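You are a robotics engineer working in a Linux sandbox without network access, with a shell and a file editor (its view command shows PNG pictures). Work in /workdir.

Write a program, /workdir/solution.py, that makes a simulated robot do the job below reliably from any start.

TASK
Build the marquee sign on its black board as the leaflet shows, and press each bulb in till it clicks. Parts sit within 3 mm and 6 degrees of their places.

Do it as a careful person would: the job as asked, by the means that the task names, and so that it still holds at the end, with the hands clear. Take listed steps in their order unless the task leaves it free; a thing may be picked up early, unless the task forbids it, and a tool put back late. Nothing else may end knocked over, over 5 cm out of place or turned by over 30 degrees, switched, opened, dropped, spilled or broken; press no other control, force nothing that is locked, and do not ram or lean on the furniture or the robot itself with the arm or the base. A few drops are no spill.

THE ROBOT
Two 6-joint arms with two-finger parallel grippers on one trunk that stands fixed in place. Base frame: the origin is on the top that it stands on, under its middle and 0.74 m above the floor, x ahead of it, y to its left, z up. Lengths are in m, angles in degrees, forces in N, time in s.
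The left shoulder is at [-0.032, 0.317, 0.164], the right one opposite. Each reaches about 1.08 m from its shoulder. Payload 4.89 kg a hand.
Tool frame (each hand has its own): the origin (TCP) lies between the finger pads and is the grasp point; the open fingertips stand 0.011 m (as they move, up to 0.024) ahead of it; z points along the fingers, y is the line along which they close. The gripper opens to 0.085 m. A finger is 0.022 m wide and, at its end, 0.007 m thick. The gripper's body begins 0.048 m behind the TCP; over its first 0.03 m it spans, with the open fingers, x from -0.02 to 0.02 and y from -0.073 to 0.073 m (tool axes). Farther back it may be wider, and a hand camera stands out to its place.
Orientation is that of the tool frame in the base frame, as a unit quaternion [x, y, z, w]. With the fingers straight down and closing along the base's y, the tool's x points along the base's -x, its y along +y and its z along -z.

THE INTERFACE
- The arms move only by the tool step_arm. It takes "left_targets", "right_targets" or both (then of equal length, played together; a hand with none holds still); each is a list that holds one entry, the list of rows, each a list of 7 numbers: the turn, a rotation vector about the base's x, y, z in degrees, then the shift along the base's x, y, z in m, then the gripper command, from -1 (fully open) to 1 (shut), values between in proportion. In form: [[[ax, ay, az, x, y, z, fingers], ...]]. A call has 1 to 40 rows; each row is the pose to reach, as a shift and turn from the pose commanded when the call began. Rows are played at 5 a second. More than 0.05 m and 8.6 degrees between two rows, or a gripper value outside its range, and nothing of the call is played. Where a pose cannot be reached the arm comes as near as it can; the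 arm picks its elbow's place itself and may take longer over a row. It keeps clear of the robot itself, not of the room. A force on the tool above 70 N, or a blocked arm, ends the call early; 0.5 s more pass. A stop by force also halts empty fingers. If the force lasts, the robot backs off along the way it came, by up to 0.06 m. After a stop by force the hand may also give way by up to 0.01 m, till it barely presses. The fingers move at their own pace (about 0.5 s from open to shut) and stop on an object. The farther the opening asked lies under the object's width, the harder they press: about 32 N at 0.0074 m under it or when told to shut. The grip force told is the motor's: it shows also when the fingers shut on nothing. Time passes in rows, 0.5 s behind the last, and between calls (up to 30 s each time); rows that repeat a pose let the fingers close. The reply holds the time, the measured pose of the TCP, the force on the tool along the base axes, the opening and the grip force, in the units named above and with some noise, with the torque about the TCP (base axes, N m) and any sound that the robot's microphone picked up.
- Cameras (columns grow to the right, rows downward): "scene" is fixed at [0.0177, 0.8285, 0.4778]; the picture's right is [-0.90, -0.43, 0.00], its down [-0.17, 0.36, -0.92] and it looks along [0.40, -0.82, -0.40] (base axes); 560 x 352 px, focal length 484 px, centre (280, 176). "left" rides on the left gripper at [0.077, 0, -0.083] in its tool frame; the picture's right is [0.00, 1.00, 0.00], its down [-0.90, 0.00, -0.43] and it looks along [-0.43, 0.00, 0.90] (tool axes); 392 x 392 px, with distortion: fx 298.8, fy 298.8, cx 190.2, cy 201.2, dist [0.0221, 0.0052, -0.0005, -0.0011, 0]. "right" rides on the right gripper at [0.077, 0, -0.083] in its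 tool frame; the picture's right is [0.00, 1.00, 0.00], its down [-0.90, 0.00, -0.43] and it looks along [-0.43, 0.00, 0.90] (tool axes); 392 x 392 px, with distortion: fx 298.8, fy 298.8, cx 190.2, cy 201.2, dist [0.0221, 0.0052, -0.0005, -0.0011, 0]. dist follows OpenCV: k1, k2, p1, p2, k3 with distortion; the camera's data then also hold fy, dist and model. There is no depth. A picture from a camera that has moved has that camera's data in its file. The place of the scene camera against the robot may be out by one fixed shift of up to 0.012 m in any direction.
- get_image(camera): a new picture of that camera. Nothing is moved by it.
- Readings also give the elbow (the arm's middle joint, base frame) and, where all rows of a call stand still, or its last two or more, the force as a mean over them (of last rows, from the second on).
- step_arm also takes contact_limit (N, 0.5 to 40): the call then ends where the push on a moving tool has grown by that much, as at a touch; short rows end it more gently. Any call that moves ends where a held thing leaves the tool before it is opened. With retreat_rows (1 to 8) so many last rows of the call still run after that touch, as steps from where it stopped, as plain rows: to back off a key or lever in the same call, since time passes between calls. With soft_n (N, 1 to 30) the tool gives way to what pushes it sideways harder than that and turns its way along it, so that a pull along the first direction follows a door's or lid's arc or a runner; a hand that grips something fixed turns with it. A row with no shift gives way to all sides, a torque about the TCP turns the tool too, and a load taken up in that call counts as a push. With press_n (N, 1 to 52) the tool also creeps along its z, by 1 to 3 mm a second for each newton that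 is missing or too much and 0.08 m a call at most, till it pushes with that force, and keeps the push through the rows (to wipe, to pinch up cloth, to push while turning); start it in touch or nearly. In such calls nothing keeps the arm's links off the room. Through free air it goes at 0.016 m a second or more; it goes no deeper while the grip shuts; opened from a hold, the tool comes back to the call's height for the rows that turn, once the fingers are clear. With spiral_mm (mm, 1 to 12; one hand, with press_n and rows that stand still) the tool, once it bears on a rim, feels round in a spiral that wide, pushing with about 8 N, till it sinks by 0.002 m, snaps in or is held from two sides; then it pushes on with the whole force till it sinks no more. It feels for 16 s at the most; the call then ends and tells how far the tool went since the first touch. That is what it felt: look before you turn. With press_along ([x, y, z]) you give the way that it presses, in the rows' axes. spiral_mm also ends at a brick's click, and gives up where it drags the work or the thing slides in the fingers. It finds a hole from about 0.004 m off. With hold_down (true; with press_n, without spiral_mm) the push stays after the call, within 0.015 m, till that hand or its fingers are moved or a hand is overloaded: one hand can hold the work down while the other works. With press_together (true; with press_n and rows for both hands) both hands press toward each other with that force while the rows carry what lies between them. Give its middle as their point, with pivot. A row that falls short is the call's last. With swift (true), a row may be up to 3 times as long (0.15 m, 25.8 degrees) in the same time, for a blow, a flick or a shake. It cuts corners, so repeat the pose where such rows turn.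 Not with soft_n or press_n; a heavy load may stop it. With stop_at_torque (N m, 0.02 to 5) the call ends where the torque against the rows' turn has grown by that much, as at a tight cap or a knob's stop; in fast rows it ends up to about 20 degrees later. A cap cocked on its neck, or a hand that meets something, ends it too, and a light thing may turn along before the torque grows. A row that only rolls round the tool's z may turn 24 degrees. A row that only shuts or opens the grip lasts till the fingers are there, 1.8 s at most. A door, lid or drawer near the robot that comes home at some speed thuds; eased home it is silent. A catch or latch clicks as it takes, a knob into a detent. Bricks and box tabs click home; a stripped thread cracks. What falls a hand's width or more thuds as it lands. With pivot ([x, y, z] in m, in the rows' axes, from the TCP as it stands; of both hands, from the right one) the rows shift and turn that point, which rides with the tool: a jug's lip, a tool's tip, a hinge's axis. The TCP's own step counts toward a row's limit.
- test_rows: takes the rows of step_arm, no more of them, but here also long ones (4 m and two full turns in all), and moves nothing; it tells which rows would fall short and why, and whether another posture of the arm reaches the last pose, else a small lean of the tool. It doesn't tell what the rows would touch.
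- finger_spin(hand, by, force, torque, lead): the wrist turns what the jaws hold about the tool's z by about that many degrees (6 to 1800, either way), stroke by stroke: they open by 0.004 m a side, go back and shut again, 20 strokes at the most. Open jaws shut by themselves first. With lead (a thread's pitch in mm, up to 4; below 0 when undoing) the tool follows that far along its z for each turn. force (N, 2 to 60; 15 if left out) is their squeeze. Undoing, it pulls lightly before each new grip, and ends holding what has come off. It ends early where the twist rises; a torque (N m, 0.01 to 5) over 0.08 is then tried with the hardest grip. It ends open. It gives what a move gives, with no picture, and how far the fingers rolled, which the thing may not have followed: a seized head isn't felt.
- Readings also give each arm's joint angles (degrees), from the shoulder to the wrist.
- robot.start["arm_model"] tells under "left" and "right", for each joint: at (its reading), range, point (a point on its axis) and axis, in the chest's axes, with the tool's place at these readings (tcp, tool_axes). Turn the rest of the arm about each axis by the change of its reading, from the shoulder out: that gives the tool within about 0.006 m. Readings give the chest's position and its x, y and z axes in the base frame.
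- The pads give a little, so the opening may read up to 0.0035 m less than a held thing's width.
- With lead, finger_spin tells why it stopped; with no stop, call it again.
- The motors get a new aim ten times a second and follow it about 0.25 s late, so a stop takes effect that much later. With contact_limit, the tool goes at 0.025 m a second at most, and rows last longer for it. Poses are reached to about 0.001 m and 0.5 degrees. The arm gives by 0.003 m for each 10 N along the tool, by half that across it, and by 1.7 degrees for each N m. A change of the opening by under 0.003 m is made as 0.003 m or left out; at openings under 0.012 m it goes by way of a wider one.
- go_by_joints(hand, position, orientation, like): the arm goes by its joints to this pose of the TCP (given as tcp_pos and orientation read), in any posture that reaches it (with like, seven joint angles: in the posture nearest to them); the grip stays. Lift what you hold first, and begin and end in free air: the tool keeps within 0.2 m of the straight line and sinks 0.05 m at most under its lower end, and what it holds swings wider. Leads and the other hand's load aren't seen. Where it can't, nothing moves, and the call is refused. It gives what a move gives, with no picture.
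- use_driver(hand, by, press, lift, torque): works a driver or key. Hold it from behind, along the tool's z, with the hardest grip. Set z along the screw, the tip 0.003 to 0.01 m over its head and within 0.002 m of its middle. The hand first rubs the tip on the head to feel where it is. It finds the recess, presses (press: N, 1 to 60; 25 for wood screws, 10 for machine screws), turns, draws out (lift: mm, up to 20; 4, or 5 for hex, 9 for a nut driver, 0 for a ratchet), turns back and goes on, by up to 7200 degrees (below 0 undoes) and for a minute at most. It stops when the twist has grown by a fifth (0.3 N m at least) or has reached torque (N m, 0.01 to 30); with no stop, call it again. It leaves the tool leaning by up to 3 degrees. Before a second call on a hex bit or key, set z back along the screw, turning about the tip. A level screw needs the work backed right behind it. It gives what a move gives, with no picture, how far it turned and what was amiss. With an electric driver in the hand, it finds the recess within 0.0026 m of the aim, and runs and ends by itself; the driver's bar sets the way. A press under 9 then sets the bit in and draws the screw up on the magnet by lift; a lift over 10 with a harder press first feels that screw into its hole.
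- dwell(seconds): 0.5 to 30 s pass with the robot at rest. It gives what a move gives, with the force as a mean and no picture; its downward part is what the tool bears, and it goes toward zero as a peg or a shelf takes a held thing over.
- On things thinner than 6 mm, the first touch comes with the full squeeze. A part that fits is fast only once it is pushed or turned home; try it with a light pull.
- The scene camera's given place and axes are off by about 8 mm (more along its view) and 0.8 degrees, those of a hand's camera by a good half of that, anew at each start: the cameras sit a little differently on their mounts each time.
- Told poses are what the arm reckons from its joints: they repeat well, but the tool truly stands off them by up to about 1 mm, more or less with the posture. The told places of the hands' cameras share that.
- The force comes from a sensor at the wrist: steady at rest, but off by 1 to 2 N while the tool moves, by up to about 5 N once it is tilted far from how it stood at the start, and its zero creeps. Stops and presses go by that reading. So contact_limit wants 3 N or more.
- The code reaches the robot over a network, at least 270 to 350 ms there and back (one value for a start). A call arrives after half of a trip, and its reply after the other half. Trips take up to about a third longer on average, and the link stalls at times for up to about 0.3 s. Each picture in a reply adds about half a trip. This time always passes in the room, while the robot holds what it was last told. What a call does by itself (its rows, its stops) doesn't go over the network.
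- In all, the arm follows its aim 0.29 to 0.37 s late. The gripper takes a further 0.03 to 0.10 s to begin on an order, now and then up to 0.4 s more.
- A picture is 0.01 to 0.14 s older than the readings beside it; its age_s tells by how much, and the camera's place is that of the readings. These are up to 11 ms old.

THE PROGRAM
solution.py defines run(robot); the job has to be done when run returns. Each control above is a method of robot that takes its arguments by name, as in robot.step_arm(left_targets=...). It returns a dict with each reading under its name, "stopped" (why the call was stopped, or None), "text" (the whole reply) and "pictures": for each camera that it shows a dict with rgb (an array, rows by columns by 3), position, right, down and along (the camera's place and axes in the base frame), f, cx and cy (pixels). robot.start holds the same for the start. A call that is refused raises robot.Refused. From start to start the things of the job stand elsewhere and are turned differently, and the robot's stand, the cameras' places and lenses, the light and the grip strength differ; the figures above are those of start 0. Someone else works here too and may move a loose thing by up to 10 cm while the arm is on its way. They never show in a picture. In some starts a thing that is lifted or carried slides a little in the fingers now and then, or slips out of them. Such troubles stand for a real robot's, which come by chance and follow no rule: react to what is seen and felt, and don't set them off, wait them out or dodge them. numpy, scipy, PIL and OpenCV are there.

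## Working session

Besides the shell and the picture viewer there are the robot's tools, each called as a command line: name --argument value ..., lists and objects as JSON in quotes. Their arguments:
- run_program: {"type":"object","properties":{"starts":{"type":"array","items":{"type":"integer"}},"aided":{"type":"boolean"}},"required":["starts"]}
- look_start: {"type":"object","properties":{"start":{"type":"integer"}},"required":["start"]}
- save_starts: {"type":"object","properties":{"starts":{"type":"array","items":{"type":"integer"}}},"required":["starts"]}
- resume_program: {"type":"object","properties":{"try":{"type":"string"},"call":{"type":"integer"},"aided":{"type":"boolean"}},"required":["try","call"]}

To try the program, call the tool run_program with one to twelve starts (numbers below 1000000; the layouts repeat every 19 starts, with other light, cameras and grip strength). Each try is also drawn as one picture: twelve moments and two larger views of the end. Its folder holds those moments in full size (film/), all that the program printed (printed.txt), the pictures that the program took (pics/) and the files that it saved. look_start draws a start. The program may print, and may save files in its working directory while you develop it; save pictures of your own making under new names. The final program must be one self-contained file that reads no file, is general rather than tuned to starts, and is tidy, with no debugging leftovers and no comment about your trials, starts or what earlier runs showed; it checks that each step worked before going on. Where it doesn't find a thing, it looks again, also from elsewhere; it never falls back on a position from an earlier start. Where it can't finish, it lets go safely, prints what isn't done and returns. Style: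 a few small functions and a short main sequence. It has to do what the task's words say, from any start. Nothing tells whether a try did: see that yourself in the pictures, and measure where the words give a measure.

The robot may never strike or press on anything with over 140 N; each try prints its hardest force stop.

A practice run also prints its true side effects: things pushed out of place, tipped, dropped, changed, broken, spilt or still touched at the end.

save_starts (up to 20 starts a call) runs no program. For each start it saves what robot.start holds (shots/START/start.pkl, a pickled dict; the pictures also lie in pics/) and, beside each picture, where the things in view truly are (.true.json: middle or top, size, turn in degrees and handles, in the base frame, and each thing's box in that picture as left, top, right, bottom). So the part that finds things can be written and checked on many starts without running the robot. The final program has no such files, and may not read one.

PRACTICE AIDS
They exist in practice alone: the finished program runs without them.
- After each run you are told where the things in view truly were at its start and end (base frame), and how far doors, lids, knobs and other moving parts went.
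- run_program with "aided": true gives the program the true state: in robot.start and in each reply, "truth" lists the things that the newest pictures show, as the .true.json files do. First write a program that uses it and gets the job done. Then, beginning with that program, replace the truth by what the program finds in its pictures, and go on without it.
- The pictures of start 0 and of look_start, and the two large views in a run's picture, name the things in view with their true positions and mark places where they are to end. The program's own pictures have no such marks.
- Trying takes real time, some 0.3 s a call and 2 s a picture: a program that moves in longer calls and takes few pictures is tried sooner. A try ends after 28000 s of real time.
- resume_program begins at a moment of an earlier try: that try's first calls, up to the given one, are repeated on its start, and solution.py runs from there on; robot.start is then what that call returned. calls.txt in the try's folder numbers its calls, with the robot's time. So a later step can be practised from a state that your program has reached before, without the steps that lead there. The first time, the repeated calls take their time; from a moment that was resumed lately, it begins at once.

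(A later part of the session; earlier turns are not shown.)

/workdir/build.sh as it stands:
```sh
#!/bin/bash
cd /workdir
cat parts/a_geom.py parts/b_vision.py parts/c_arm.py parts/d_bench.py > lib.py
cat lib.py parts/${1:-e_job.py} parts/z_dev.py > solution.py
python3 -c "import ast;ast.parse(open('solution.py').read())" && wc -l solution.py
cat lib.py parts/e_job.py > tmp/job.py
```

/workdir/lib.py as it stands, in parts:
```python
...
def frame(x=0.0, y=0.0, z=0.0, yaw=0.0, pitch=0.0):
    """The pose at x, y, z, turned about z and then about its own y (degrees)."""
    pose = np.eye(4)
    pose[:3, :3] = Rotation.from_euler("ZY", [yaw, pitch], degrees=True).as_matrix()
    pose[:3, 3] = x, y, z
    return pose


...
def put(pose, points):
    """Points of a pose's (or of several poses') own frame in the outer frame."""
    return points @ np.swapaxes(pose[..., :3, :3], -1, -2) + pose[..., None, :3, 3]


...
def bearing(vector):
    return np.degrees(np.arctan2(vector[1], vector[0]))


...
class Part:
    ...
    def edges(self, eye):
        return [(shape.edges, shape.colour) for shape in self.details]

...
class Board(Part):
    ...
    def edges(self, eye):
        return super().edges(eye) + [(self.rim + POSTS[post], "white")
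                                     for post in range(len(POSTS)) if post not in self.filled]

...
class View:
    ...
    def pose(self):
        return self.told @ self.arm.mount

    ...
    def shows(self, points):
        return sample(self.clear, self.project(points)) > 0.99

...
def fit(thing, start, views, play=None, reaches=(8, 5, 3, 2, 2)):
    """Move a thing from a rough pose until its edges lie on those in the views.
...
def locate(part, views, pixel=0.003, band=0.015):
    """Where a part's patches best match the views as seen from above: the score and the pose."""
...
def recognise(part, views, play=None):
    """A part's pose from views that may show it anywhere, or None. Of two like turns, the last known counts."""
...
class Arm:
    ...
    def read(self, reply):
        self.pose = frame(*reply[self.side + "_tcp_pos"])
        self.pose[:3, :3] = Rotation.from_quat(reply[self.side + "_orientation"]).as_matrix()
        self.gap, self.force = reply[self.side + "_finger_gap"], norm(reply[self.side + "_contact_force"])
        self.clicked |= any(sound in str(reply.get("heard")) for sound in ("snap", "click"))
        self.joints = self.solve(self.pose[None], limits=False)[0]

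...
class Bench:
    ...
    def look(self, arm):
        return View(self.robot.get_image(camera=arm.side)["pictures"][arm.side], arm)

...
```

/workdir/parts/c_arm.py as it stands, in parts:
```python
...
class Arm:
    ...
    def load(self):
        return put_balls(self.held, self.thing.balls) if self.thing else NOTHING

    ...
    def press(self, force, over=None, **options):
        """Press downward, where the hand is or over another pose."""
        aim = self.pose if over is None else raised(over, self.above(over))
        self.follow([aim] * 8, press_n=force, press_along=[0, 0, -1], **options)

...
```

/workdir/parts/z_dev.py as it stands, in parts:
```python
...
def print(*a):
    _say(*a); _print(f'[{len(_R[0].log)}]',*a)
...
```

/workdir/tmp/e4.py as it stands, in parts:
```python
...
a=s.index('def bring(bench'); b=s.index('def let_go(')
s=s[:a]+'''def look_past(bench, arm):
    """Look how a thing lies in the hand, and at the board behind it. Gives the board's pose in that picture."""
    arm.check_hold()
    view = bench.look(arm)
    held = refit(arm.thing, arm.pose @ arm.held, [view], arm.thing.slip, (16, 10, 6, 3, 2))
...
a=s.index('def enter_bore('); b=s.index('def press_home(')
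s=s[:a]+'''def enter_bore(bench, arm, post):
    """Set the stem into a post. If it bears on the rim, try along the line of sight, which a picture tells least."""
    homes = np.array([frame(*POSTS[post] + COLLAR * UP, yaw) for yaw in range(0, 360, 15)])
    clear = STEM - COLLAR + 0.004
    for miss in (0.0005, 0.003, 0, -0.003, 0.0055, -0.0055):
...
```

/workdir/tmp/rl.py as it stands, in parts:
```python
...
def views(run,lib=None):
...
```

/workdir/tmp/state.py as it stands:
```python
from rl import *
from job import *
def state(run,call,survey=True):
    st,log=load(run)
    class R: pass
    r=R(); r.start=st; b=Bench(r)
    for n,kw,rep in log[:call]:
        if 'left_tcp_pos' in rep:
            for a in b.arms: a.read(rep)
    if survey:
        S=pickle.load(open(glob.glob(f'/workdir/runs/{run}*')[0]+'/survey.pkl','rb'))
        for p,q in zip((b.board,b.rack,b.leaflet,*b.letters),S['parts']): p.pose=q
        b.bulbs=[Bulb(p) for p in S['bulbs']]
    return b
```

```bash
cd /workdir/tmp; sed -i 's/^_BUMPS=.*/_BUMPS=()/' ../parts/z_dev.py; grep -A3 "FAKE" ../runs/027_start142/trace.txt | cut -c1-100 | grep -v track | head -30; cat > t15.py <<'E'
from state import *
import os,re
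for d in sorted(glob.glob('/workdir/runs/02[1347]*'),key=lambda d:int(d.split('start')[1])%19):
    st,log=load(d.split('/')[-1]); s=int(d.split('start')[1])
    R=[rep for n,kw,rep in log if 'left_tcp_pos' in rep]
    L=np.array([r['left_tcp_pos'] for r in R]); Rr=np.array([r['right_tcp_pos'] for r in R])
    hp=re.findall('hardest press[^\n]*',R[-1]['text'])
    print(s%19,s,'L xmin %.2f ymax %.2f'%(L[:,0].min(),L[:,1].max()),'R xmin %.2f ymin %.2f'%(Rr[:,0].min(),Rr[:,1].min()),'xmax %.2f'%max(L[:,0].max(),Rr[:,0].max()),'start',np.round(st['left_tcp_pos'],2),np.round(st['right_tcp_pos'],2),[h[-6:] for h in hp])
E
python3 t15.py
```

```text
[14] FAKE BUMP look_at
[14] Trouble: test bump.
[17] find board [0.2704 0.128  0.017 ] [12.6  0.   0. ]
[28] cal right [0.0001 0.0029 0.0059] [ 0.2 -0.5  0.1] board [0.271  0.1322 0.017 ] [12.4  0.   0. ]
--
[52] FAKE BUMP look_at
[52] Trouble: test bump.
[52] recover 
[53] FAKE BUMP look_at
[53] Trouble: test bump.
[53] recover 
[59] find leaflet [0.527 0.06  0.041] [0. 0. 0.]
--
[119] FAKE BUMP bring
[119] Trouble: test bump.
[119] recover 
[120] lay_down left
--
[186] FAKE BUMP bring
[186] Trouble: test bump.
[186] recover 
[187] lay_down left
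--
[259] FAKE BUMP take
[259] Trouble: test bump.
[259] recover 
[266] find leaflet [0.527 0.06  0.041] [0. 0. 0.]
0 133 L xmin -0.00 ymax 0.87 R xmin 0.18 ymin -0.78 xmax 0.55 start [ 0.47 -0.05  0.26] [ 0.55 -0.59  0.27] []
1 134 L xmin -0.00 ymax 0.87 R xmin -0.00 ymin -0.87 xmax 0.58 start [ 0.39 -0.04  0.34] [ 0.41 -0.51  0.25] []
1 153 L xmin -0.00 ymax 0.87 R xmin -0.00 ymin -0.87 xmax 0.58 start [0.56 0.   0.34] [ 0.43 -0.44  0.33] []
2 154 L xmin -0.33 ymax 0.77 R xmin -0.33 ymin -0.82 xmax 0.61 start [0.52 0.22 0.27] [ 0.61 -0.27  0.33] []
2 135 L xmin -0.33 ymax 0.78 R xmin 0.11 ymin -0.78 xmax 0.57 start [0.56 0.21 0.28] [ 0.56 -0.24  0.26] []
3 136 L xmin -0.00 ymax 0.87 R xmin -0.33 ymin -0.87 xmax 0.51 start [ 0.47 -0.02  0.26] [ 0.5  -0.55  0.27] []
4 137 L xmin -0.00 ymax 0.87 R xmin -0.00 ymin -0.87 xmax 0.51 start [ 0.47 -0.09  0.28] [ 0.39 -0.48  0.32] []
5 138 L xmin -0.00 ymax 0.87 R xmin 0.14 ymin -0.48 xmax 0.64 start [0.54 0.14 0.25] [ 0.64 -0.38  0.25] []
5 119 L xmin -0.00 ymax 0.87 R xmin 0.14 ymin -0.48 xmax 0.55 start [0.55 0.09 0.28] [ 0.48 -0.4   0.28] []
6 139 L xmin -0.33 ymax 0.78 R xmin -0.33 ymin -0.79 xmax 0.56 start [0.56 0.07 0.27] [ 0.53 -0.54  0.25] []
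6 120 L xmin -0.33 ymax 0.68 R xmin -0.33 ymin -0.87 xmax 0.56 start [0.56 0.04 0.25] [ 0.49 -0.4   0.32] []
7 140 L xmin -0.00 ymax 0.87 R xmin 0.11 ymin -0.57 xmax 0.60 start [ 0.56 -0.03  0.33] [ 0.48 -0.57  0.25] []
7 121 L xmin -0.00 ymax 0.87 R xmin 0.11 ymin -0.48 xmax 0.60 start [0.56 0.05 0.26] [ 0.45 -0.45  0.31] []
8 122 L xmin -0.33 ymax 0.82 R xmin 0.22 ymin -0.78 xmax 0.63 start [0.63 0.06 0.3 ] [ 0.61 -0.52  0.28] []
8 141 L xmin -0.00 ymax 0.87 R xmin 0.22 ymin -0.48 xmax 0.58 start [0.55 0.1  0.29] [ 0.58 -0.44  0.26] []
9 123 L xmin -0.33 ymax 0.87 R xmin -0.00 ymin -0.87 xmax 0.63 start [0.52 0.21 0.31] [ 0.63 -0.39  0.26] []
9 142 L xmin 0.13 ymax 0.78 R xmin -0.00 ymin -0.87 xmax 0.60 start [0.53 0.18 0.31] [ 0.48 -0.29  0.32] []
9 142 L xmin -0.04 ymax 0.78 R xmin -0.33 ymin -0.87 xmax 0.60 start [0.53 0.18 0.31] [ 0.48 -0.29  0.32] [': 56 N']
10 143 L xmin -0.00 ymax 0.87 R xmin 0.24 ymin -0.48 xmax 0.59 start [0.55 0.12 0.32] [ 0.59 -0.34  0.33] []
10 124 L xmin -0.33 ymax 0.87 R xmin -0.00 ymin -0.87 xmax 0.60 start [0.55 0.12 0.35] [ 0.6  -0.35  0.34] []
11 144 L xmin -0.33 ymax 0.87 R xmin 0.20 ymin -0.48 xmax 0.56 start [0.47 0.   0.28] [ 0.42 -0.45  0.26] []
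11 125 L xmin -0.33 ymax 0.87 R xmin 0.20 ymin -0.48 xmax 0.60 start [0.6  0.01 0.28] [ 0.48 -0.41  0.32] []
12 126 L xmin -0.33 ymax 0.87 R xmin -0.33 ymin -0.67 xmax 0.60 start [0.6  0.05 0.29] [ 0.58 -0.54  0.32] []
12 145 L xmin -0.33 ymax 0.87 R xmin 0.11 ymin -0.52 xmax 0.54 start [0.47 0.03 0.29] [ 0.54 -0.52  0.31] []
13 127 L xmin 0.13 ymax 0.48 R xmin -0.00 ymin -0.87 xmax 0.58 start [0.47 0.02 0.27] [ 0.47 -0.48  0.31] []
13 146 L xmin 0.13 ymax 0.48 R xmin -0.00 ymin -0.87 xmax 0.61 start [0.61 0.01 0.27] [ 0.33 -0.77  0.3 ] []
14 147 L xmin -0.00 ymax 0.87 R xmin -0.33 ymin -0.87 xmax 0.54 start [ 0.39 -0.01  0.34] [ 0.46 -0.48  0.29] []
14 166 L xmin -0.00 ymax 0.87 R xmin -0.33 ymin -0.78 xmax 0.60 start [ 0.47 -0.06  0.27] [ 0.31 -0.78  0.3 ] []
14 128 L xmin -0.33 ymax 0.87 R xmin -0.00 ymin -0.87 xmax 0.56 start [ 0.56 -0.03  0.31] [ 0.44 -0.65  0.31] []
15 129 L xmin -0.00 ymax 0.87 R xmin 0.14 ymin -0.67 xmax 0.52 start [ 0.47 -0.02  0.29] [ 0.44 -0.66  0.34] []
16 130 L xmin -0.33 ymax 0.87 R xmin 0.20 ymin -0.78 xmax 0.58 start [ 0.39 -0.01  0.35] [ 0.37 -0.47  0.31] []
17 131 L xmin 0.17 ymax 0.78 R xmin -0.00 ymin -0.87 xmax 0.59 start [0.55 0.09 0.32] [ 0.53 -0.39  0.34] []
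18 132 L xmin -0.00 ymax 0.87 R xmin -0.00 ymin -0.87 xmax 0.52 start [ 0.39 -0.05  0.35] [ 0.48 -0.59  0.26] []
```

```bash
cd /workdir; ./build.sh; grep -n "_BUMPS=\|_DROPS=" solution.py
```

```text
1446 solution.py
1420:_DROPS={}
1422:_BUMPS=()
```

run_program --starts '[161,148,149,150,151,152,155,156,157,158,159,160]'

```text
start 161: the program ran to its end; ended at 190 s after 36 calls; force stops 0; side effects: none; picture: runs/028_start161/film.png
truly, at the start (base frame, m): marquee board middle [0.27, 0.131, 0.019], turned 13.0 degrees; marquee letter middle [0.406, 0.392, 0.021], turned -82.0 degrees; marquee letter middle [0.416, 0.568, 0.021], turned -78.0 degrees; globe bulb middle [0.305, -0.066, 0.011], turned 86.0 degrees; globe bulb middle [0.264, -0.184, 0.027], turned -90.0 degrees; globe bulb middle [0.207, -0.279, 0.011], turned 53.0 degrees; globe bulb middle [0.355, -0.071, 0.011], turned 40.0 degrees; globe bulb middle [0.322, -0.184, 0.027], turned -90.0 degrees; globe bulb middle [0.475, -0.29, 0.011], turned 83.0 degrees; globe bulb middle [0.473, -0.045, 0.011], turned 23.0 degrees; globe bulb middle [0.214, -0.102, 0.011], turned 161.0 degrees; globe bulb middle [0.32, -0.287, 0.011], turned 93.0 degrees; globe bulb middle [0.438, -0.126, 0.027], turned -90.0 degrees; globe bulb middle [0.523, -0.206, 0.011], turned -20.0 degrees; globe bulb middle [0.438, -0.242, 0.027], turned -90.0 degrees; marquee leaflet middle [0.626, 0.057, 0.133], turned -90.0 degrees
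truly, at the end (base frame, m): marquee board middle [0.27, 0.131, 0.019], turned 13.0 degrees; marquee letter middle [0.406, 0.392, 0.021], turned -82.0 degrees; marquee letter middle [0.416, 0.568, 0.021], turned -78.0 degrees; globe bulb middle [0.305, -0.066, 0.011], turned 86.0 degrees; globe bulb middle [0.264, -0.184, 0.027], turned -90.0 degrees; globe bulb middle [0.207, -0.279, 0.011], turned 53.0 degrees; globe bulb middle [0.355, -0.071, 0.011], turned 40.0 degrees; globe bulb middle [0.322, -0.184, 0.027], turned -90.0 degrees; globe bulb middle [0.475, -0.29, 0.011], turned 83.0 degrees; globe bulb middle [0.473, -0.045, 0.011], turned 23.0 degrees; globe bulb middle [0.214, -0.102, 0.011], turned 161.0 degrees; globe bulb middle [0.32, -0.287, 0.011], turned 93.0 degrees; globe bulb middle [0.438, -0.126, 0.027], turned -90.0 degrees; globe bulb middle [0.523, -0.206, 0.011], turned -20.0 degrees; globe bulb middle [0.438, -0.242, 0.027], turned -90.0 degrees; marquee parts board middle [0.321, 0.443, 0.006], turned -82.0 degrees
[31] Not done, as the board is not to be found: 3 letters and 12 bulbs are left.
cpu 105 calls 36 pics 13

start 148: the program ran to its end; ended at 973 s after 348 calls; force stops 0; side effects: none; picture: runs/028_start148/film.png
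truly, at the start (base frame, m): marquee board middle [0.286, -0.023, 0.019], turned 17.0 degrees; marquee letter middle [0.317, 0.204, 0.021], turned -70.0 degrees; marquee letter middle [0.124, 0.231, 0.017], turned -56.0 degrees; marquee letter middle [0.304, 0.395, 0.021], turned 8.0 degrees; globe bulb middle [0.295, -0.21, 0.011], turned 33.0 degrees; globe bulb middle [0.423, -0.202, 0.011], turned 173.0 degrees; globe bulb middle [0.249, -0.399, 0.027], turned -91.0 degrees; globe bulb middle [0.487, -0.255, 0.011], turned -12.0 degrees; globe bulb middle [0.239, -0.204, 0.011], turned -46.0 degrees; globe bulb middle [0.307, -0.4, 0.027], turned -91.0 degrees; globe bulb middle [0.486, -0.207, 0.011], turned -39.0 degrees; globe bulb middle [0.372, -0.23, 0.011], turned 94.0 degrees; globe bulb middle [0.365, -0.401, 0.027], turned -91.0 degrees; globe bulb middle [0.425, -0.286, 0.027], turned -91.0 degrees; globe bulb middle [0.424, -0.344, 0.027], turned -91.0 degrees; globe bulb middle [0.423, -0.402, 0.027], turned -91.0 degrees
truly, at the end (base frame, m): marquee board middle [0.286, -0.023, 0.019], turned 17.0 degrees; marquee letter middle [0.181, -0.056, 0.026], turned 17.0 degrees; marquee letter middle [0.286, -0.023, 0.026], turned 17.0 degrees; marquee letter middle [0.391, 0.011, 0.026], turned 17.0 degrees; globe bulb middle [0.3, -0.069, 0.046], turned 92.0 degrees; globe bulb middle [0.318, -0.013, 0.046], turned -178.0 degrees; globe bulb middle [0.135, -0.021, 0.046], turned 115.0 degrees; globe bulb middle [0.423, 0.02, 0.046], turned 138.0 degrees; globe bulb middle [0.359, 0.0, 0.046], turned 122.0 degrees; globe bulb middle [0.205, -0.02, 0.046], turned -81.0 degrees; globe bulb middle [0.405, -0.036, 0.046], turned 139.0 degrees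; globe bulb middle [0.376, 0.056, 0.046], turned 166.0 degrees; globe bulb middle [0.163, -0.111, 0.046], turned -49.0 degrees; globe bulb middle [0.271, 0.023, 0.046], turned -81.0 degrees; globe bulb middle [0.221, -0.071, 0.046], turned -41.0 degrees; globe bulb middle [0.254, -0.033, 0.046], turned -26.0 degrees
[290] Trouble: there is no room to put the bulb.
[344] The sign is built.
cpu 104 calls 348 pics 87

start 149: the program ran to its end; ended at 1082 s after 375 calls; force stops 0; side effects: none; picture: runs/028_start149/film.png
truly, at the start (base frame, m): marquee board middle [0.35, -0.03, 0.019], turned -90.0 degrees; marquee letter middle [0.396, 0.254, 0.021], turned 173.0 degrees; marquee letter middle [0.219, 0.286, 0.021], turned -66.0 degrees; marquee letter middle [0.463, 0.421, 0.018], turned 64.0 degrees; globe bulb middle [0.209, -0.291, 0.011], turned 141.0 degrees; globe bulb middle [0.227, -0.226, 0.011], turned -132.0 degrees; globe bulb middle [0.264, -0.392, 0.027], turned -90.0 degrees; globe bulb middle [0.322, -0.276, 0.027], turned -90.0 degrees; globe bulb middle [0.476, -0.216, 0.011], turned -114.0 degrees; globe bulb middle [0.322, -0.392, 0.027], turned -90.0 degrees; globe bulb middle [0.525, -0.304, 0.011], turned 163.0 degrees; globe bulb middle [0.531, -0.372, 0.011], turned 174.0 degrees; globe bulb middle [0.44, -0.465, 0.011], turned 127.0 degrees; globe bulb middle [0.438, -0.276, 0.027], turned -90.0 degrees; globe bulb middle [0.438, -0.334, 0.027], turned -90.0 degrees; globe bulb middle [0.438, -0.392, 0.027], turned -90.0 degrees
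truly, at the end (base frame, m): marquee board middle [0.35, -0.03, 0.019], turned -90.0 degrees; marquee letter middle [0.35, 0.08, 0.026], turned -90.0 degrees; marquee letter middle [0.35, -0.03, 0.026], turned 90.0 degrees; marquee letter middle [0.35, -0.14, 0.026], turned 90.0 degrees; globe bulb middle [0.35, -0.173, 0.046], turned 60.0 degrees; globe bulb middle [0.35, -0.107, 0.046], turned -166.0 degrees; globe bulb middle [0.323, 0.047, 0.046], turned -6.0 degrees; globe bulb middle [0.377, 0.047, 0.046], turned -69.0 degrees; globe bulb middle [0.302, -0.03, 0.046], turned -103.0 degrees; globe bulb middle [0.397, 0.114, 0.046], turned -9.0 degrees; globe bulb middle [0.302, -0.14, 0.046], turned -168.0 degrees; globe bulb middle [0.399, -0.14, 0.046], turned -166.0 degrees; globe bulb middle [0.35, -0.063, 0.046], turned -165.0 degrees; globe bulb middle [0.35, 0.004, 0.046], turned -35.0 degrees; globe bulb middle [0.398, -0.03, 0.046], turned -35.0 degrees; globe bulb middle [0.303, 0.114, 0.046], turned 10.0 degrees
[371] The sign is built.
cpu 133 calls 375 pics 90

start 150: the program ran to its end; ended at 1072 s after 372 calls; force stops 0; side effects: none; picture: runs/028_start150/film.png
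truly, at the start (base frame, m): marquee board middle [0.277, 0.061, 0.019], turned -175.0 degrees; marquee letter middle [0.383, 0.265, 0.018], turned -6.0 degrees; marquee letter middle [0.238, 0.384, 0.021], turned -28.0 degrees; marquee letter middle [0.432, 0.441, 0.021], turned 9.0 degrees; globe bulb middle [0.223, -0.128, 0.011], turned 76.0 degrees; globe bulb middle [0.278, -0.114, 0.011], turned -178.0 degrees; globe bulb middle [0.264, -0.292, 0.027], turned -90.0 degrees; globe bulb middle [0.322, -0.176, 0.027], turned -90.0 degrees; globe bulb middle [0.322, -0.234, 0.027], turned -90.0 degrees; globe bulb middle [0.39, -0.375, 0.011], turned 83.0 degrees; globe bulb middle [0.338, -0.114, 0.011], turned -169.0 degrees; globe bulb middle [0.191, -0.096, 0.011], turned 151.0 degrees; globe bulb middle [0.494, -0.33, 0.011], turned 141.0 degrees; globe bulb middle [0.431, -0.101, 0.011], turned 2.0 degrees; globe bulb middle [0.506, -0.176, 0.011], turned -28.0 degrees; globe bulb middle [0.335, -0.375, 0.011], turned -131.0 degrees
truly, at the end (base frame, m): marquee board middle [0.277, 0.062, 0.019], turned -175.0 degrees; marquee letter middle [0.387, 0.07, 0.026], turned -175.0 degrees; marquee letter middle [0.277, 0.062, 0.026], turned -175.0 degrees; globe bulb middle [0.281, 0.013, 0.046], turned -176.0 degrees; globe bulb middle [0.416, 0.12, 0.046], turned -42.0 degrees; globe bulb middle [0.424, 0.026, 0.046], turned -72.0 degrees; globe bulb middle [0.356, 0.041, 0.046], turned -60.0 degrees; globe bulb middle [0.273, 0.11, 0.046], turned -161.0 degrees; globe bulb middle [0.244, 0.059, 0.046], turned -138.0 degrees; globe bulb middle [0.311, 0.064, 0.046], turned -25.0 degrees; globe bulb middle [0.134, 0.05, 0.046], turned -37.0 degrees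; globe bulb middle [0.351, 0.095, 0.046], turned -29.0 degrees; marquee parts board middle [0.339, 0.404, 0.006], turned -89.0 degrees; marquee fittings board middle [0.35, -0.235, 0.009], turned -90.0 degrees
[312] Trouble: the bulb has slipped out of the fingers.
[367] The sign is built.
cpu 105 calls 372 pics 92

start 151: the program ran to its end; ended at 1307 s after 452 calls; force stops 0; side effects: none; picture: runs/028_start151/film.png
truly, at the start (base frame, m): marquee board middle [0.318, -0.007, 0.019], turned 87.0 degrees; marquee letter middle [0.364, 0.252, 0.021], turned -94.0 degrees; marquee letter middle [0.21, 0.263, 0.021], turned -94.0 degrees; marquee letter middle [0.312, 0.429, 0.021], turned 26.0 degrees; globe bulb middle [0.225, -0.225, 0.011], turned 67.0 degrees; globe bulb middle [0.162, -0.2, 0.011], turned 118.0 degrees; globe bulb middle [0.214, -0.392, 0.027], turned -90.0 degrees; globe bulb middle [0.383, -0.225, 0.011], turned 165.0 degrees; globe bulb middle [0.155, -0.24, 0.011], turned 111.0 degrees; globe bulb middle [0.272, -0.392, 0.027], turned -90.0 degrees; globe bulb middle [0.458, -0.261, 0.011], turned -94.0 degrees; globe bulb middle [0.296, -0.228, 0.011], turned 131.0 degrees; globe bulb middle [0.386, -0.454, 0.011], turned 133.0 degrees; globe bulb middle [0.479, -0.328, 0.011], turned -54.0 degrees; globe bulb middle [0.388, -0.334, 0.027], turned -90.0 degrees; globe bulb middle [0.388, -0.392, 0.027], turned -90.0 degrees
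truly, at the end (base frame, m): marquee board middle [0.318, -0.007, 0.019], turned 87.0 degrees; marquee letter middle [0.312, -0.117, 0.026], turned 87.0 degrees; marquee letter middle [0.318, -0.007, 0.026], turned 87.0 degrees; marquee letter middle [0.324, 0.103, 0.026], turned 87.0 degrees; globe bulb middle [0.326, 0.136, 0.046], turned 146.0 degrees; globe bulb middle [0.323, 0.069, 0.046], turned -170.0 degrees; globe bulb middle [0.341, -0.085, 0.046], turned -62.0 degrees; globe bulb middle [0.373, 0.1, 0.046], turned 178.0 degrees; globe bulb middle [0.367, -0.01, 0.046], turned -103.0 degrees; globe bulb middle [0.32, 0.027, 0.046], turned 87.0 degrees; globe bulb middle [0.276, 0.106, 0.046], turned 32.0 degrees; globe bulb middle [0.316, -0.04, 0.046], turned 133.0 degrees; globe bulb middle [0.357, -0.153, 0.046], turned -86.0 degrees; globe bulb middle [0.287, -0.082, 0.046], turned -19.0 degrees; marquee fittings board middle [0.3, -0.335, 0.009], turned -90.0 degrees; marquee parts board middle [0.291, 0.32, 0.006], turned -94.0 degrees
[351] Trouble: the bulb is no longer where it was.
[448] The sign is built.
cpu 192 calls 452 pics 108

start 152: the program ran to its end; ended at 823 s after 301 calls; force stops 0; side effects: none; picture: runs/028_start152/film.png
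truly, at the start (base frame, m): marquee board middle [0.279, -0.029, 0.019], turned -123.0 degrees; marquee letter middle [0.429, 0.253, 0.021], turned -92.0 degrees; marquee letter middle [0.2, 0.309, 0.019], turned -15.0 degrees; marquee letter middle [0.505, 0.388, 0.021], turned 72.0 degrees; globe bulb middle [0.245, -0.274, 0.027], turned -89.0 degrees; globe bulb middle [0.246, -0.332, 0.027], turned -89.0 degrees; globe bulb middle [0.247, -0.39, 0.027], turned -89.0 degrees; globe bulb middle [0.303, -0.273, 0.027], turned -89.0 degrees; globe bulb middle [0.304, -0.331, 0.027], turned -89.0 degrees; globe bulb middle [0.304, -0.389, 0.027], turned -89.0 degrees; globe bulb middle [0.361, -0.273, 0.027], turned -89.0 degrees; globe bulb middle [0.362, -0.331, 0.027], turned -89.0 degrees; globe bulb middle [0.362, -0.389, 0.027], turned -89.0 degrees; globe bulb middle [0.419, -0.272, 0.027], turned -89.0 degrees; globe bulb middle [0.487, -0.249, 0.011], turned -167.0 degrees; globe bulb middle [0.42, -0.388, 0.027], turned -89.0 degrees
truly, at the end (base frame, m): marquee board middle [0.279, -0.029, 0.019], turned -123.0 degrees; marquee letter middle [0.339, 0.064, 0.026], turned -123.0 degrees; marquee letter middle [0.279, -0.028, 0.026], turned -123.0 degrees; marquee letter middle [0.219, -0.121, 0.026], turned -123.0 degrees; globe bulb middle [0.238, -0.093, 0.046], turned -141.0 degrees; globe bulb middle [0.396, 0.067, 0.046], turned -34.0 degrees; globe bulb middle [0.261, -0.057, 0.046], turned -84.0 degrees; globe bulb middle [0.26, -0.148, 0.046], turned -82.0 degrees; globe bulb middle [0.297, -0.001, 0.046], turned -26.0 degrees; globe bulb middle [0.343, 0.021, 0.046], turned -12.0 degrees; globe bulb middle [0.179, -0.095, 0.046],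 turned -87.0 degrees; globe bulb middle [0.317, 0.117, 0.046], turned -20.0 degrees; globe bulb middle [0.238, -0.003, 0.046], turned -71.0 degrees; globe bulb middle [0.32, -0.055, 0.046], turned -36.0 degrees; globe bulb middle [0.202, -0.15, 0.046], turned -156.0 degrees; globe bulb middle [0.298, 0.05, 0.046], turned 3.0 degrees
[296] The sign is built.
cpu 70 calls 301 pics 77

start 155: the program ran to its end; ended at 988 s after 357 calls; force stops 0; side effects: none; picture: runs/028_start155/film.png
truly, at the start (base frame, m): marquee board middle [0.391, -0.015, 0.019], turned -92.0 degrees; marquee letter middle [0.295, 0.276, 0.021], turned 112.0 degrees; marquee letter middle [0.127, 0.246, 0.016], turned -1.0 degrees; marquee letter middle [0.374, 0.412, 0.021], turned -90.0 degrees; globe bulb middle [0.492, -0.292, 0.011], turned -157.0 degrees; globe bulb middle [0.264, -0.392, 0.027], turned -90.0 degrees; globe bulb middle [0.322, -0.276, 0.027], turned -90.0 degrees; globe bulb middle [0.489, -0.229, 0.011], turned -85.0 degrees; globe bulb middle [0.322, -0.392, 0.027], turned -90.0 degrees; globe bulb middle [0.288, -0.461, 0.011], turned 88.0 degrees; globe bulb middle [0.423, -0.22, 0.011], turned 46.0 degrees; globe bulb middle [0.438, -0.334, 0.027], turned -90.0 degrees; globe bulb middle [0.438, -0.392, 0.027], turned -90.0 degrees; marquee leaflet middle [0.614, 0.01, 0.133], turned -90.0 degrees; marquee fittings board middle [0.351, -0.334, 0.009], turned -90.0 degrees
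truly, at the end (base frame, m): marquee board middle [0.391, -0.015, 0.019], turned -92.0 degrees; marquee letter middle [0.394, 0.095, 0.026], turned -92.0 degrees; marquee letter middle [0.391, -0.015, 0.026], turned -91.0 degrees; marquee letter middle [0.387, -0.125, 0.026], turned -92.0 degrees; globe bulb middle [0.389, -0.091, 0.046], turned 163.0 degrees; globe bulb middle [0.436, -0.126, 0.046], turned 151.0 degrees; globe bulb middle [0.443, 0.127, 0.046], turned -8.0 degrees; globe bulb middle [0.421, 0.061, 0.046], turned -71.0 degrees; globe bulb middle [0.39, -0.048, 0.046], turned -151.0 degrees; globe bulb middle [0.392, 0.019, 0.046], turned -41.0 degrees; globe bulb middle [0.44, -0.016, 0.046], turned 70.0 degrees; globe bulb middle [0.339, -0.123, 0.046], turned 73.0 degrees; globe bulb middle [0.343, -0.013, 0.046], turned 179.0 degrees; globe bulb middle [0.386, -0.158, 0.046], turned 70.0 degrees; marquee fittings board middle [0.35, -0.334, 0.009], turned -90.0 degrees; marquee parts board middle [0.299, 0.309, 0.006], turned -87.0 degrees
[59] Trouble: the hand met something over the board.
[353] The sign is built.
cpu 113 calls 357 pics 91

start 156: the program ran to its end; ended at 1133 s after 392 calls; force stops 0; side effects: none; picture: runs/028_start156/film.png
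truly, at the start (base frame, m): marquee board middle [0.269, -0.063, 0.019], turned 175.0 degrees; marquee letter middle [0.387, 0.208, 0.021], turned 147.0 degrees; marquee letter middle [0.295, 0.37, 0.021], turned -85.0 degrees; globe bulb middle [0.264, -0.276, 0.027], turned -90.0 degrees; globe bulb middle [0.264, -0.334, 0.027], turned -90.0 degrees; globe bulb middle [0.34, -0.477, 0.011], turned -150.0 degrees; globe bulb middle [0.221, -0.223, 0.011], turned -58.0 degrees; globe bulb middle [0.419, -0.221, 0.011], turned 58.0 degrees; globe bulb middle [0.322, -0.392, 0.027], turned -90.0 degrees; globe bulb middle [0.38, -0.276, 0.027], turned -90.0 degrees; globe bulb middle [0.38, -0.334, 0.027], turned -90.0 degrees; globe bulb middle [0.38, -0.392, 0.027], turned -90.0 degrees; globe bulb middle [0.435, -0.438, 0.011], turned -68.0 degrees; marquee leaflet middle [0.594, -0.062, 0.133], turned -88.0 degrees
truly, at the end (base frame, m): marquee board middle [0.269, -0.063, 0.019], turned 175.0 degrees; marquee letter middle [0.379, -0.072, 0.026], turned 175.0 degrees; marquee letter middle [0.269, -0.063, 0.026], turned -5.0 degrees; globe bulb middle [0.408, -0.122, 0.046], turned -70.0 degrees; globe bulb middle [0.303, -0.066, 0.046], turned -53.0 degrees; globe bulb middle [0.273, -0.015, 0.046], turned -64.0 degrees; globe bulb middle [0.236, -0.06, 0.046], turned 53.0 degrees; globe bulb middle [0.193, -0.056, 0.046], turned 120.0 degrees; globe bulb middle [0.343, -0.096, 0.046], turned -50.0 degrees; globe bulb middle [0.348, -0.042, 0.046], turned -61.0 degrees; globe bulb middle [0.416, -0.028, 0.046], turned -45.0 degrees; globe bulb middle [0.265, -0.111, 0.046], turned -21.0 degrees; globe bulb middle [0.156, -0.102, 0.046], turned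 102.0 degrees; globe bulb middle [0.126, -0.051, 0.046], turned -66.0 degrees; globe bulb middle [0.164, -0.005, 0.046], turned 7.0 degrees; marquee fittings board middle [0.351, -0.334, 0.009], turned -90.0 degrees
[351] Trouble: there is no room for the fingers round the bulb.
[387] The sign is built.
cpu 146 calls 392 pics 98

start 157: the program ran to its end; ended at 984 s after 361 calls; force stops 0; side effects: none; picture: runs/028_start157/film.png
truly, at the start (base frame, m): marquee board middle [0.269, 0.092, 0.019], turned 164.0 degrees; marquee letter middle [0.396, 0.324, 0.021], turned -89.0 degrees; marquee letter middle [0.242, 0.322, 0.021], turned -89.0 degrees; marquee letter middle [0.442, 0.511, 0.018], turned -119.0 degrees; globe bulb middle [0.264, -0.176, 0.027], turned -90.0 degrees; globe bulb middle [0.211, -0.146, 0.011], turned 126.0 degrees; globe bulb middle [0.264, -0.292, 0.027], turned -90.0 degrees; globe bulb middle [0.259, -0.119, 0.011], turned -174.0 degrees; globe bulb middle [0.322, -0.234, 0.027], turned -90.0 degrees; globe bulb middle [0.322, -0.292, 0.027], turned -90.0 degrees; globe bulb middle [0.488, -0.182, 0.011], turned -11.0 degrees; globe bulb middle [0.483, -0.272, 0.011], turned 170.0 degrees; globe bulb middle [0.38, -0.292, 0.027], turned -90.0 degrees; globe bulb middle [0.464, -0.08, 0.011], turned 1.0 degrees; globe bulb middle [0.368, -0.124, 0.011], turned 87.0 degrees; globe bulb middle [0.496, -0.305, 0.011], turned -21.0 degrees
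truly, at the end (base frame, m): marquee board middle [0.269, 0.092, 0.019], turned 164.0 degrees; marquee letter middle [0.375, 0.062, 0.026], turned 164.0 degrees; marquee letter middle [0.269, 0.093, 0.026], turned 164.0 degrees; marquee letter middle [0.164, 0.123, 0.026], turned 164.0 degrees; globe bulb middle [0.35, 0.097, 0.046], turned -57.0 degrees; globe bulb middle [0.394, 0.007, 0.046], turned -48.0 degrees; globe bulb middle [0.335, 0.045, 0.046], turned -35.0 degrees; globe bulb middle [0.302, 0.083, 0.046], turned -33.0 degrees; globe bulb middle [0.42, 0.098, 0.046], turned -36.0 degrees; globe bulb middle [0.283, 0.139, 0.046], turned -76.0 degrees; marquee parts board middle [0.317, 0.386, 0.006], turned -89.0 degrees; marquee fittings board middle [0.351, -0.234, 0.009], turned -90.0 degrees
[356] The sign is built.
cpu 103 calls 361 pics 90

start 158: the program ran to its end; ended at 1091 s after 393 calls; force stops 0; side effects: none; picture: runs/028_start158/film.png
truly, at the start (base frame, m): marquee board middle [0.3, 0.044, 0.019], turned 167.0 degrees; marquee letter middle [0.399, 0.342, 0.021], turned 94.0 degrees; marquee letter middle [0.221, 0.434, 0.021], turned -160.0 degrees; marquee letter middle [0.422, 0.5, 0.021], turned -84.0 degrees; globe bulb middle [0.228, -0.115, 0.011], turned 92.0 degrees; globe bulb middle [0.288, -0.117, 0.011], turned 45.0 degrees; globe bulb middle [0.264, -0.292, 0.027], turned -90.0 degrees; globe bulb middle [0.322, -0.176, 0.027], turned -90.0 degrees; globe bulb middle [0.322, -0.234, 0.027], turned -90.0 degrees; globe bulb middle [0.21, -0.35, 0.011], turned 87.0 degrees; globe bulb middle [0.481, -0.286, 0.011], turned 165.0 degrees; globe bulb middle [0.438, -0.118, 0.011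], turned -99.0 degrees; globe bulb middle [0.349, -0.364, 0.011], turned 142.0 degrees; globe bulb middle [0.534, -0.2, 0.011], turned -53.0 degrees; globe bulb middle [0.347, -0.122, 0.011], turned 58.0 degrees; globe bulb middle [0.483, -0.328, 0.011], turned 13.0 degrees
truly, at the end (base frame, m): marquee board middle [0.301, 0.044, 0.019], turned 167.0 degrees; marquee letter middle [0.408, 0.019, 0.026], turned 167.0 degrees; marquee letter middle [0.301, 0.044, 0.026], turned -13.0 degrees; marquee letter middle [0.193, 0.068, 0.026], turned -13.0 degrees; globe bulb middle [0.183, 0.021, 0.046], turned -29.0 degrees; globe bulb middle [0.43, -0.033, 0.046], turned -60.0 degrees; globe bulb middle [0.451, 0.058, 0.046], turned -68.0 degrees; globe bulb middle [0.369, 0.001, 0.046], turned -63.0 degrees; globe bulb middle [0.311, 0.091, 0.046], turned 122.0 degrees; globe bulb middle [0.16, 0.076, 0.046], turned 150.0 degrees; globe bulb middle [0.268, 0.052, 0.046], turned 152.0 degrees; globe bulb middle [0.29, -0.003, 0.046], turned -176.0 degrees; globe bulb middle [0.381, 0.054, 0.046], turned 17.0 degrees; globe bulb middle [0.204, 0.116, 0.046], turned 93.0 degrees; globe bulb middle [0.333, 0.037, 0.046], turned 116.0 degrees; marquee parts board middle [0.305, 0.406, 0.006], turned -78.0 degrees
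[177] Trouble: the bulb did not click.
[388] The sign is built.
cpu 126 calls 393 pics 96

start 159: the program ran to its end; ended at 1019 s after 354 calls; force stops 0; side effects: none; picture: runs/028_start159/film.png
truly, at the start (base frame, m): marquee board middle [0.277, 0.043, 0.019], turned -5.0 degrees; marquee letter middle [0.421, 0.295, 0.021], turned -92.0 degrees; marquee letter middle [0.227, 0.298, 0.021], turned -116.0 degrees; marquee letter middle [0.372, 0.443, 0.021], turned 112.0 degrees; globe bulb middle [0.596, -0.27, 0.011], turned 17.0 degrees; globe bulb middle [0.264, -0.284, 0.027], turned -90.0 degrees; globe bulb middle [0.264, -0.342, 0.027], turned -90.0 degrees; globe bulb middle [0.322, -0.226, 0.027], turned -90.0 degrees; globe bulb middle [0.214, -0.191, 0.011], turned 130.0 degrees; globe bulb middle [0.322, -0.342, 0.027], turned -90.0 degrees; globe bulb middle [0.484, -0.219, 0.011], turned -179.0 degrees; globe bulb middle [0.415, -0.131, 0.011], turned -47.0 degrees; globe bulb middle [0.316, -0.431, 0.011], turned 92.0 degrees; globe bulb middle [0.475, -0.154, 0.011], turned 118.0 degrees; globe bulb middle [0.438, -0.284, 0.027], turned -90.0 degrees; globe bulb middle [0.438, -0.342, 0.027], turned -90.0 degrees
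truly, at the end (base frame, m): marquee board middle [0.277, 0.043, 0.019], turned -5.0 degrees; marquee letter middle [0.277, 0.043, 0.026], turned -5.0 degrees; marquee letter middle [0.387, 0.033, 0.026], turned -5.0 degrees; globe bulb middle [0.42, 0.03, 0.046], turned 99.0 degrees; globe bulb middle [0.244, 0.047, 0.047], turned -83.0 degrees; globe bulb middle [0.139, 0.104, 0.046], turned -44.0 degrees; globe bulb middle [0.13, 0.01, 0.046], turned 65.0 degrees; globe bulb middle [0.391, 0.081, 0.046], turned 50.0 degrees; globe bulb middle [0.198, 0.024, 0.046], turned -74.0 degrees; globe bulb middle [0.382, -0.015, 0.046], turned 178.0 degrees; globe bulb middle [0.31, 0.04, 0.046], turned -165.0 degrees; globe bulb middle [0.273, -0.005, 0.046], turned -170.0 degrees; globe bulb middle [0.353, 0.036, 0.046], turned 85.0 degrees; globe bulb middle [0.282, 0.092, 0.046], turned -33.0 degrees; marquee parts board middle [0.346, 0.361, 0.006], turned -92.0 degrees; marquee fittings board middle [0.35, -0.284, 0.009], turned -90.0 degrees
[350] The sign is built.
cpu 158 calls 354 pics 88

start 160: the program ran to its end; ended at 848 s after 321 calls; force stops 0; side effects: none; picture: runs/028_start160/film.png
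truly, at the start (base frame, m): marquee board middle [0.35, 0.07, 0.019], turned -90.0 degrees; marquee letter middle [0.414, 0.336, 0.021], turned -88.0 degrees; marquee letter middle [0.26, 0.331, 0.021], turned -88.0 degrees; marquee letter middle [0.361, 0.516, 0.021], turned 72.0 degrees; globe bulb middle [0.49, -0.106, 0.011], turned -123.0 degrees; globe bulb middle [0.264, -0.234, 0.027], turned -90.0 degrees; globe bulb middle [0.264, -0.292, 0.027], turned -90.0 degrees; globe bulb middle [0.439, -0.175, 0.027], turned -103.0 degrees; globe bulb middle [0.322, -0.234, 0.027], turned -90.0 degrees; globe bulb middle [0.264, -0.375, 0.011], turned 73.0 degrees; globe bulb middle [0.218, -0.103, 0.011], turned 174.0 degrees; globe bulb middle [0.492, -0.244, 0.011], turned -153.0 degrees; globe bulb middle [0.38, -0.292, 0.027], turned -90.0 degrees; globe bulb middle [0.372, -0.123, 0.011], turned 78.0 degrees; globe bulb middle [0.438, -0.234, 0.027], turned -90.0 degrees; globe bulb middle [0.438, -0.292, 0.027], turned -90.0 degrees
truly, at the end (base frame, m): marquee board middle [0.35, 0.07, 0.019], turned -90.0 degrees; marquee letter middle [0.35, 0.18, 0.026], turned -90.0 degrees; marquee letter middle [0.35, 0.07, 0.026], turned 90.0 degrees; marquee letter middle [0.35, -0.04, 0.026], turned 90.0 degrees; globe bulb middle [0.35, -0.006, 0.046], turned 157.0 degrees; globe bulb middle [0.397, 0.214, 0.046], turned 0.0 degrees; globe bulb middle [0.377, 0.147, 0.046], turned -76.0 degrees; globe bulb middle [0.399, 0.07, 0.046], turned -87.0 degrees; globe bulb middle [0.323, 0.147, 0.046], turned -69.0 degrees; globe bulb middle [0.35, 0.037, 0.046], turned 110.0 degrees; globe bulb middle [0.399, -0.04, 0.046], turned -180.0 degrees; globe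 bulb middle [0.302, -0.04, 0.046], turned -79.0 degrees; globe bulb middle [0.303, 0.214, 0.046], turned -4.0 degrees; globe bulb middle [0.35, -0.073, 0.046], turned 41.0 degrees; globe bulb middle [0.35, 0.104, 0.046], turned -80.0 degrees; globe bulb middle [0.302, 0.07, 0.046], turned -58.0 degrees
[317] The sign is built.
cpu 84 calls 321 pics 83
```

```bash
cd /workdir/tmp; cat ../runs/028_start161/trace.txt; python3 rl.py 028_start161 0 12 0.7 4; cat > t16.py <<'E'
from rl import *
import lib as L
b,V=views('028_start161')
print([a.cast for a in b.arms])
for vs in [V[:3]]+[[v] for v in V]:
    s,p=L.locate(b.board,vs); print([v.call for v in vs],vs[0].arm.side,round(vs[0].light),round(s,2),p[:2,3],round(L.bearing(p[:2,0])),L.recognise(b.board,vs) is not None)
E
python3 t16.py
```

```text
[31] Not done, as the board is not to be found: 3 letters and 12 bulbs are left.
[array([1.0357, 1.0225, 0.9407], dtype=float32), None]
[3, 5, 7] left 109 0.43 [0.281 0.138] 12 False
[3] left 109 0.49 [0.281 0.144] 12 False
[5] left 125 0.48 [0.287 0.129] 12 False
[7] left 116 0.22 [ 0.062 -0.405] 87 False
[9] left 124 0.38 [0.284 0.147] 12 False
[11] left 124 0.44 [0.275 0.126] 12 False
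[13] left 117 0.21 [ 0.305 -0.36 ] 0 False
[15] left 136 0.46 [0.278 0.141] 12 False
[17] left 129 0.21 [0.107 0.084] 12 False
[19] left 139 0.25 [0.281 0.141] 12 False
[21] left 122 0.16 [0.731 0.069] 75 False
[24] left 109 0.2 [0.113 0.324] 93 False
[26] left 124 0.2 [0.722 0.273] 153 False
[30] left 103 0.12 [ 0.362 -0.231] 51 False
```

View /workdir/tmp/v.png

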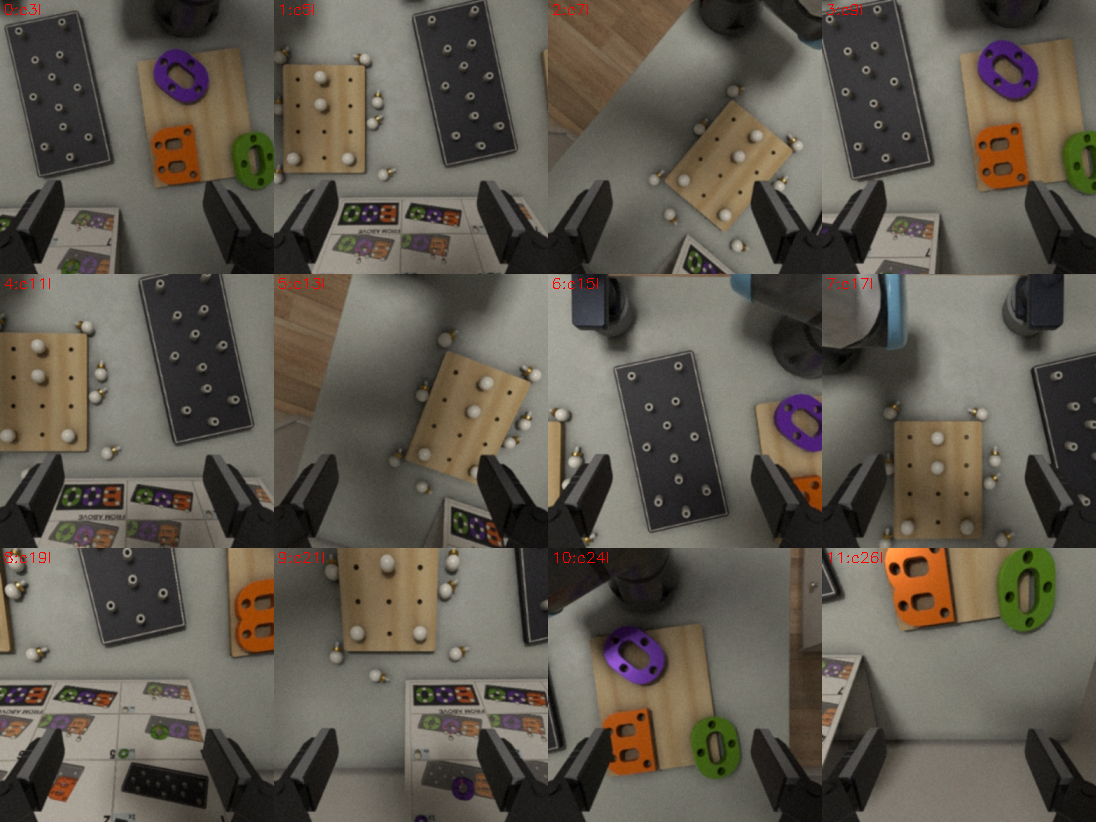

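```bash
cd /workdir/tmp; cat > t16.py <<'E'
from rl import *
import lib as L, os
wide=np.array([0.01, 0.01, 0.01, 0.02, 0.02, 0.05])
def q(part,views,play):
    score, rough = L.locate(part, views)
    view = max(views, key=lambda view: view.shows(L.put(rough, part.patches[0].edges[:, 0])).sum())
    ms = [L.fit(part, rough @ L.frame(yaw=yaw), [view], play, (24, 16, 12, 8, 5, 3, 2)[first:]) for yaw in (0, 180) for first in (0, 1, 3)]
    N=sum(len(e) for e,_ in part.edges(L.UP))
    v=[m.share*m.count/N for m in ms]; best=ms[int(np.argmax(v))]
    return round(score,2),np.round([max(v[:3]),max(v[3:])],2),best.pose[:3,3]
def first(run):
    st,log=load(run)
    class R: pass
    r=R(); r.start=st; b=L.Bench(r); V=[]
    for i,(n,kw,rep) in enumerate(log):
        if n=='get_image':
            a=b.arms[kw['camera']=='right']; r.get_image=lambda camera,rep=rep: rep
            V.append(b.look(a))
            if len(V)==3: return b,V
        elif 'left_tcp_pos' in rep:
            for a in b.arms: a.read(rep)
for d in sorted(glob.glob('/workdir/runs/02[48]*')):
    b,V=first(d.split('/')[-1]); print(d[-3:],q(b.board,V,None)[:2],q(b.board,V,wide)[1:])
E
python3 t16.py
```

```text
138 (0.45, array([0.67, 0.39])) (array([0.88, 0.58]), array([0.2699, 0.0962, 0.0107]))
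139 (0.51, array([0.98, 0.59])) (array([0.97, 0.59]), array([0.3017, 0.0451, 0.0178]))
140 (0.42, array([0.38, 0.64])) (array([0.54, 0.89]), array([0.2745, 0.0414, 0.0116]))
141 (0.59, array([0.55, 0.91])) (array([0.58, 0.92]), array([0.3479, 0.0722, 0.019 ]))
142 (0.47, array([0.67, 0.39])) (array([0.84, 0.51]), array([0.2702, 0.1301, 0.0127]))
143 (0.52, array([0.39, 0.77])) (array([0.59, 0.98]), array([0.3485, 0.0725, 0.0095]))
144 (0.48, array([0.44, 0.7 ])) (array([0.43, 0.69]), array([0.352 , 0.0232, 0.0184]))
145 (0.48, array([0.97, 0.59])) (array([0.97, 0.59]), array([0.2785, 0.0644, 0.0147]))
146 (0.47, array([0.9 , 0.55])) (array([0.96, 0.58]), array([ 0.2626, -0.0103,  0.0157]))
153 (0.51, array([0.57, 0.97])) (array([0.6 , 0.99]), array([ 0.2315, -0.0208,  0.0146]))
154 (0.61, array([0.52, 0.85])) (array([0.59, 0.96]), array([0.2803, 0.1129, 0.022 ]))
166 (0.52, array([0.3 , 0.54])) (array([0.49, 0.79]), array([ 0.2497, -0.0476,  0.0243]))
148 (0.46, array([0.82, 0.53])) (array([0.82, 0.54]), array([ 0.2865, -0.021 ,  0.0179]))
149 (0.6, array([0.6 , 0.99])) (array([0.6, 1. ]), array([ 0.3482, -0.0253,  0.0144]))
150 (0.47, array([0.54, 0.93])) (array([0.59, 0.98]), array([0.2747, 0.0536, 0.0122]))
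151 (0.6, array([0.99, 0.6 ])) (array([0.99, 0.6 ]), array([ 0.3181, -0.0055,  0.0173]))
152 (0.55, array([0.6 , 0.99])) (array([0.6 , 0.99]), array([ 0.2805, -0.0306,  0.0178]))
155 (0.52, array([0.54, 0.92])) (array([0.6 , 0.97]), array([ 0.3814, -0.0184,  0.011 ]))
156 (0.56, array([0.99, 0.59])) (array([0.99, 0.58]), array([ 0.273 , -0.0638,  0.0185]))
157 (0.5, array([0.78, 0.51])) (array([0.76, 0.52]), array([0.2667, 0.0883, 0.0181]))
158 (0.47, array([0.94, 0.57])) (array([0.98, 0.6 ]), array([0.296 , 0.0387, 0.0124]))
159 (0.48, array([0.59, 0.98])) (array([0.59, 0.99]), array([0.2751, 0.0404, 0.0144]))
160 (0.6, array([0.59, 0.98])) (array([0.59, 0.98]), array([0.3509, 0.0658, 0.0137]))
161 (0.43, array([0.51, 0.33])) (array([0.82, 0.48]), array([0.2734, 0.1313, 0.0084]))
```

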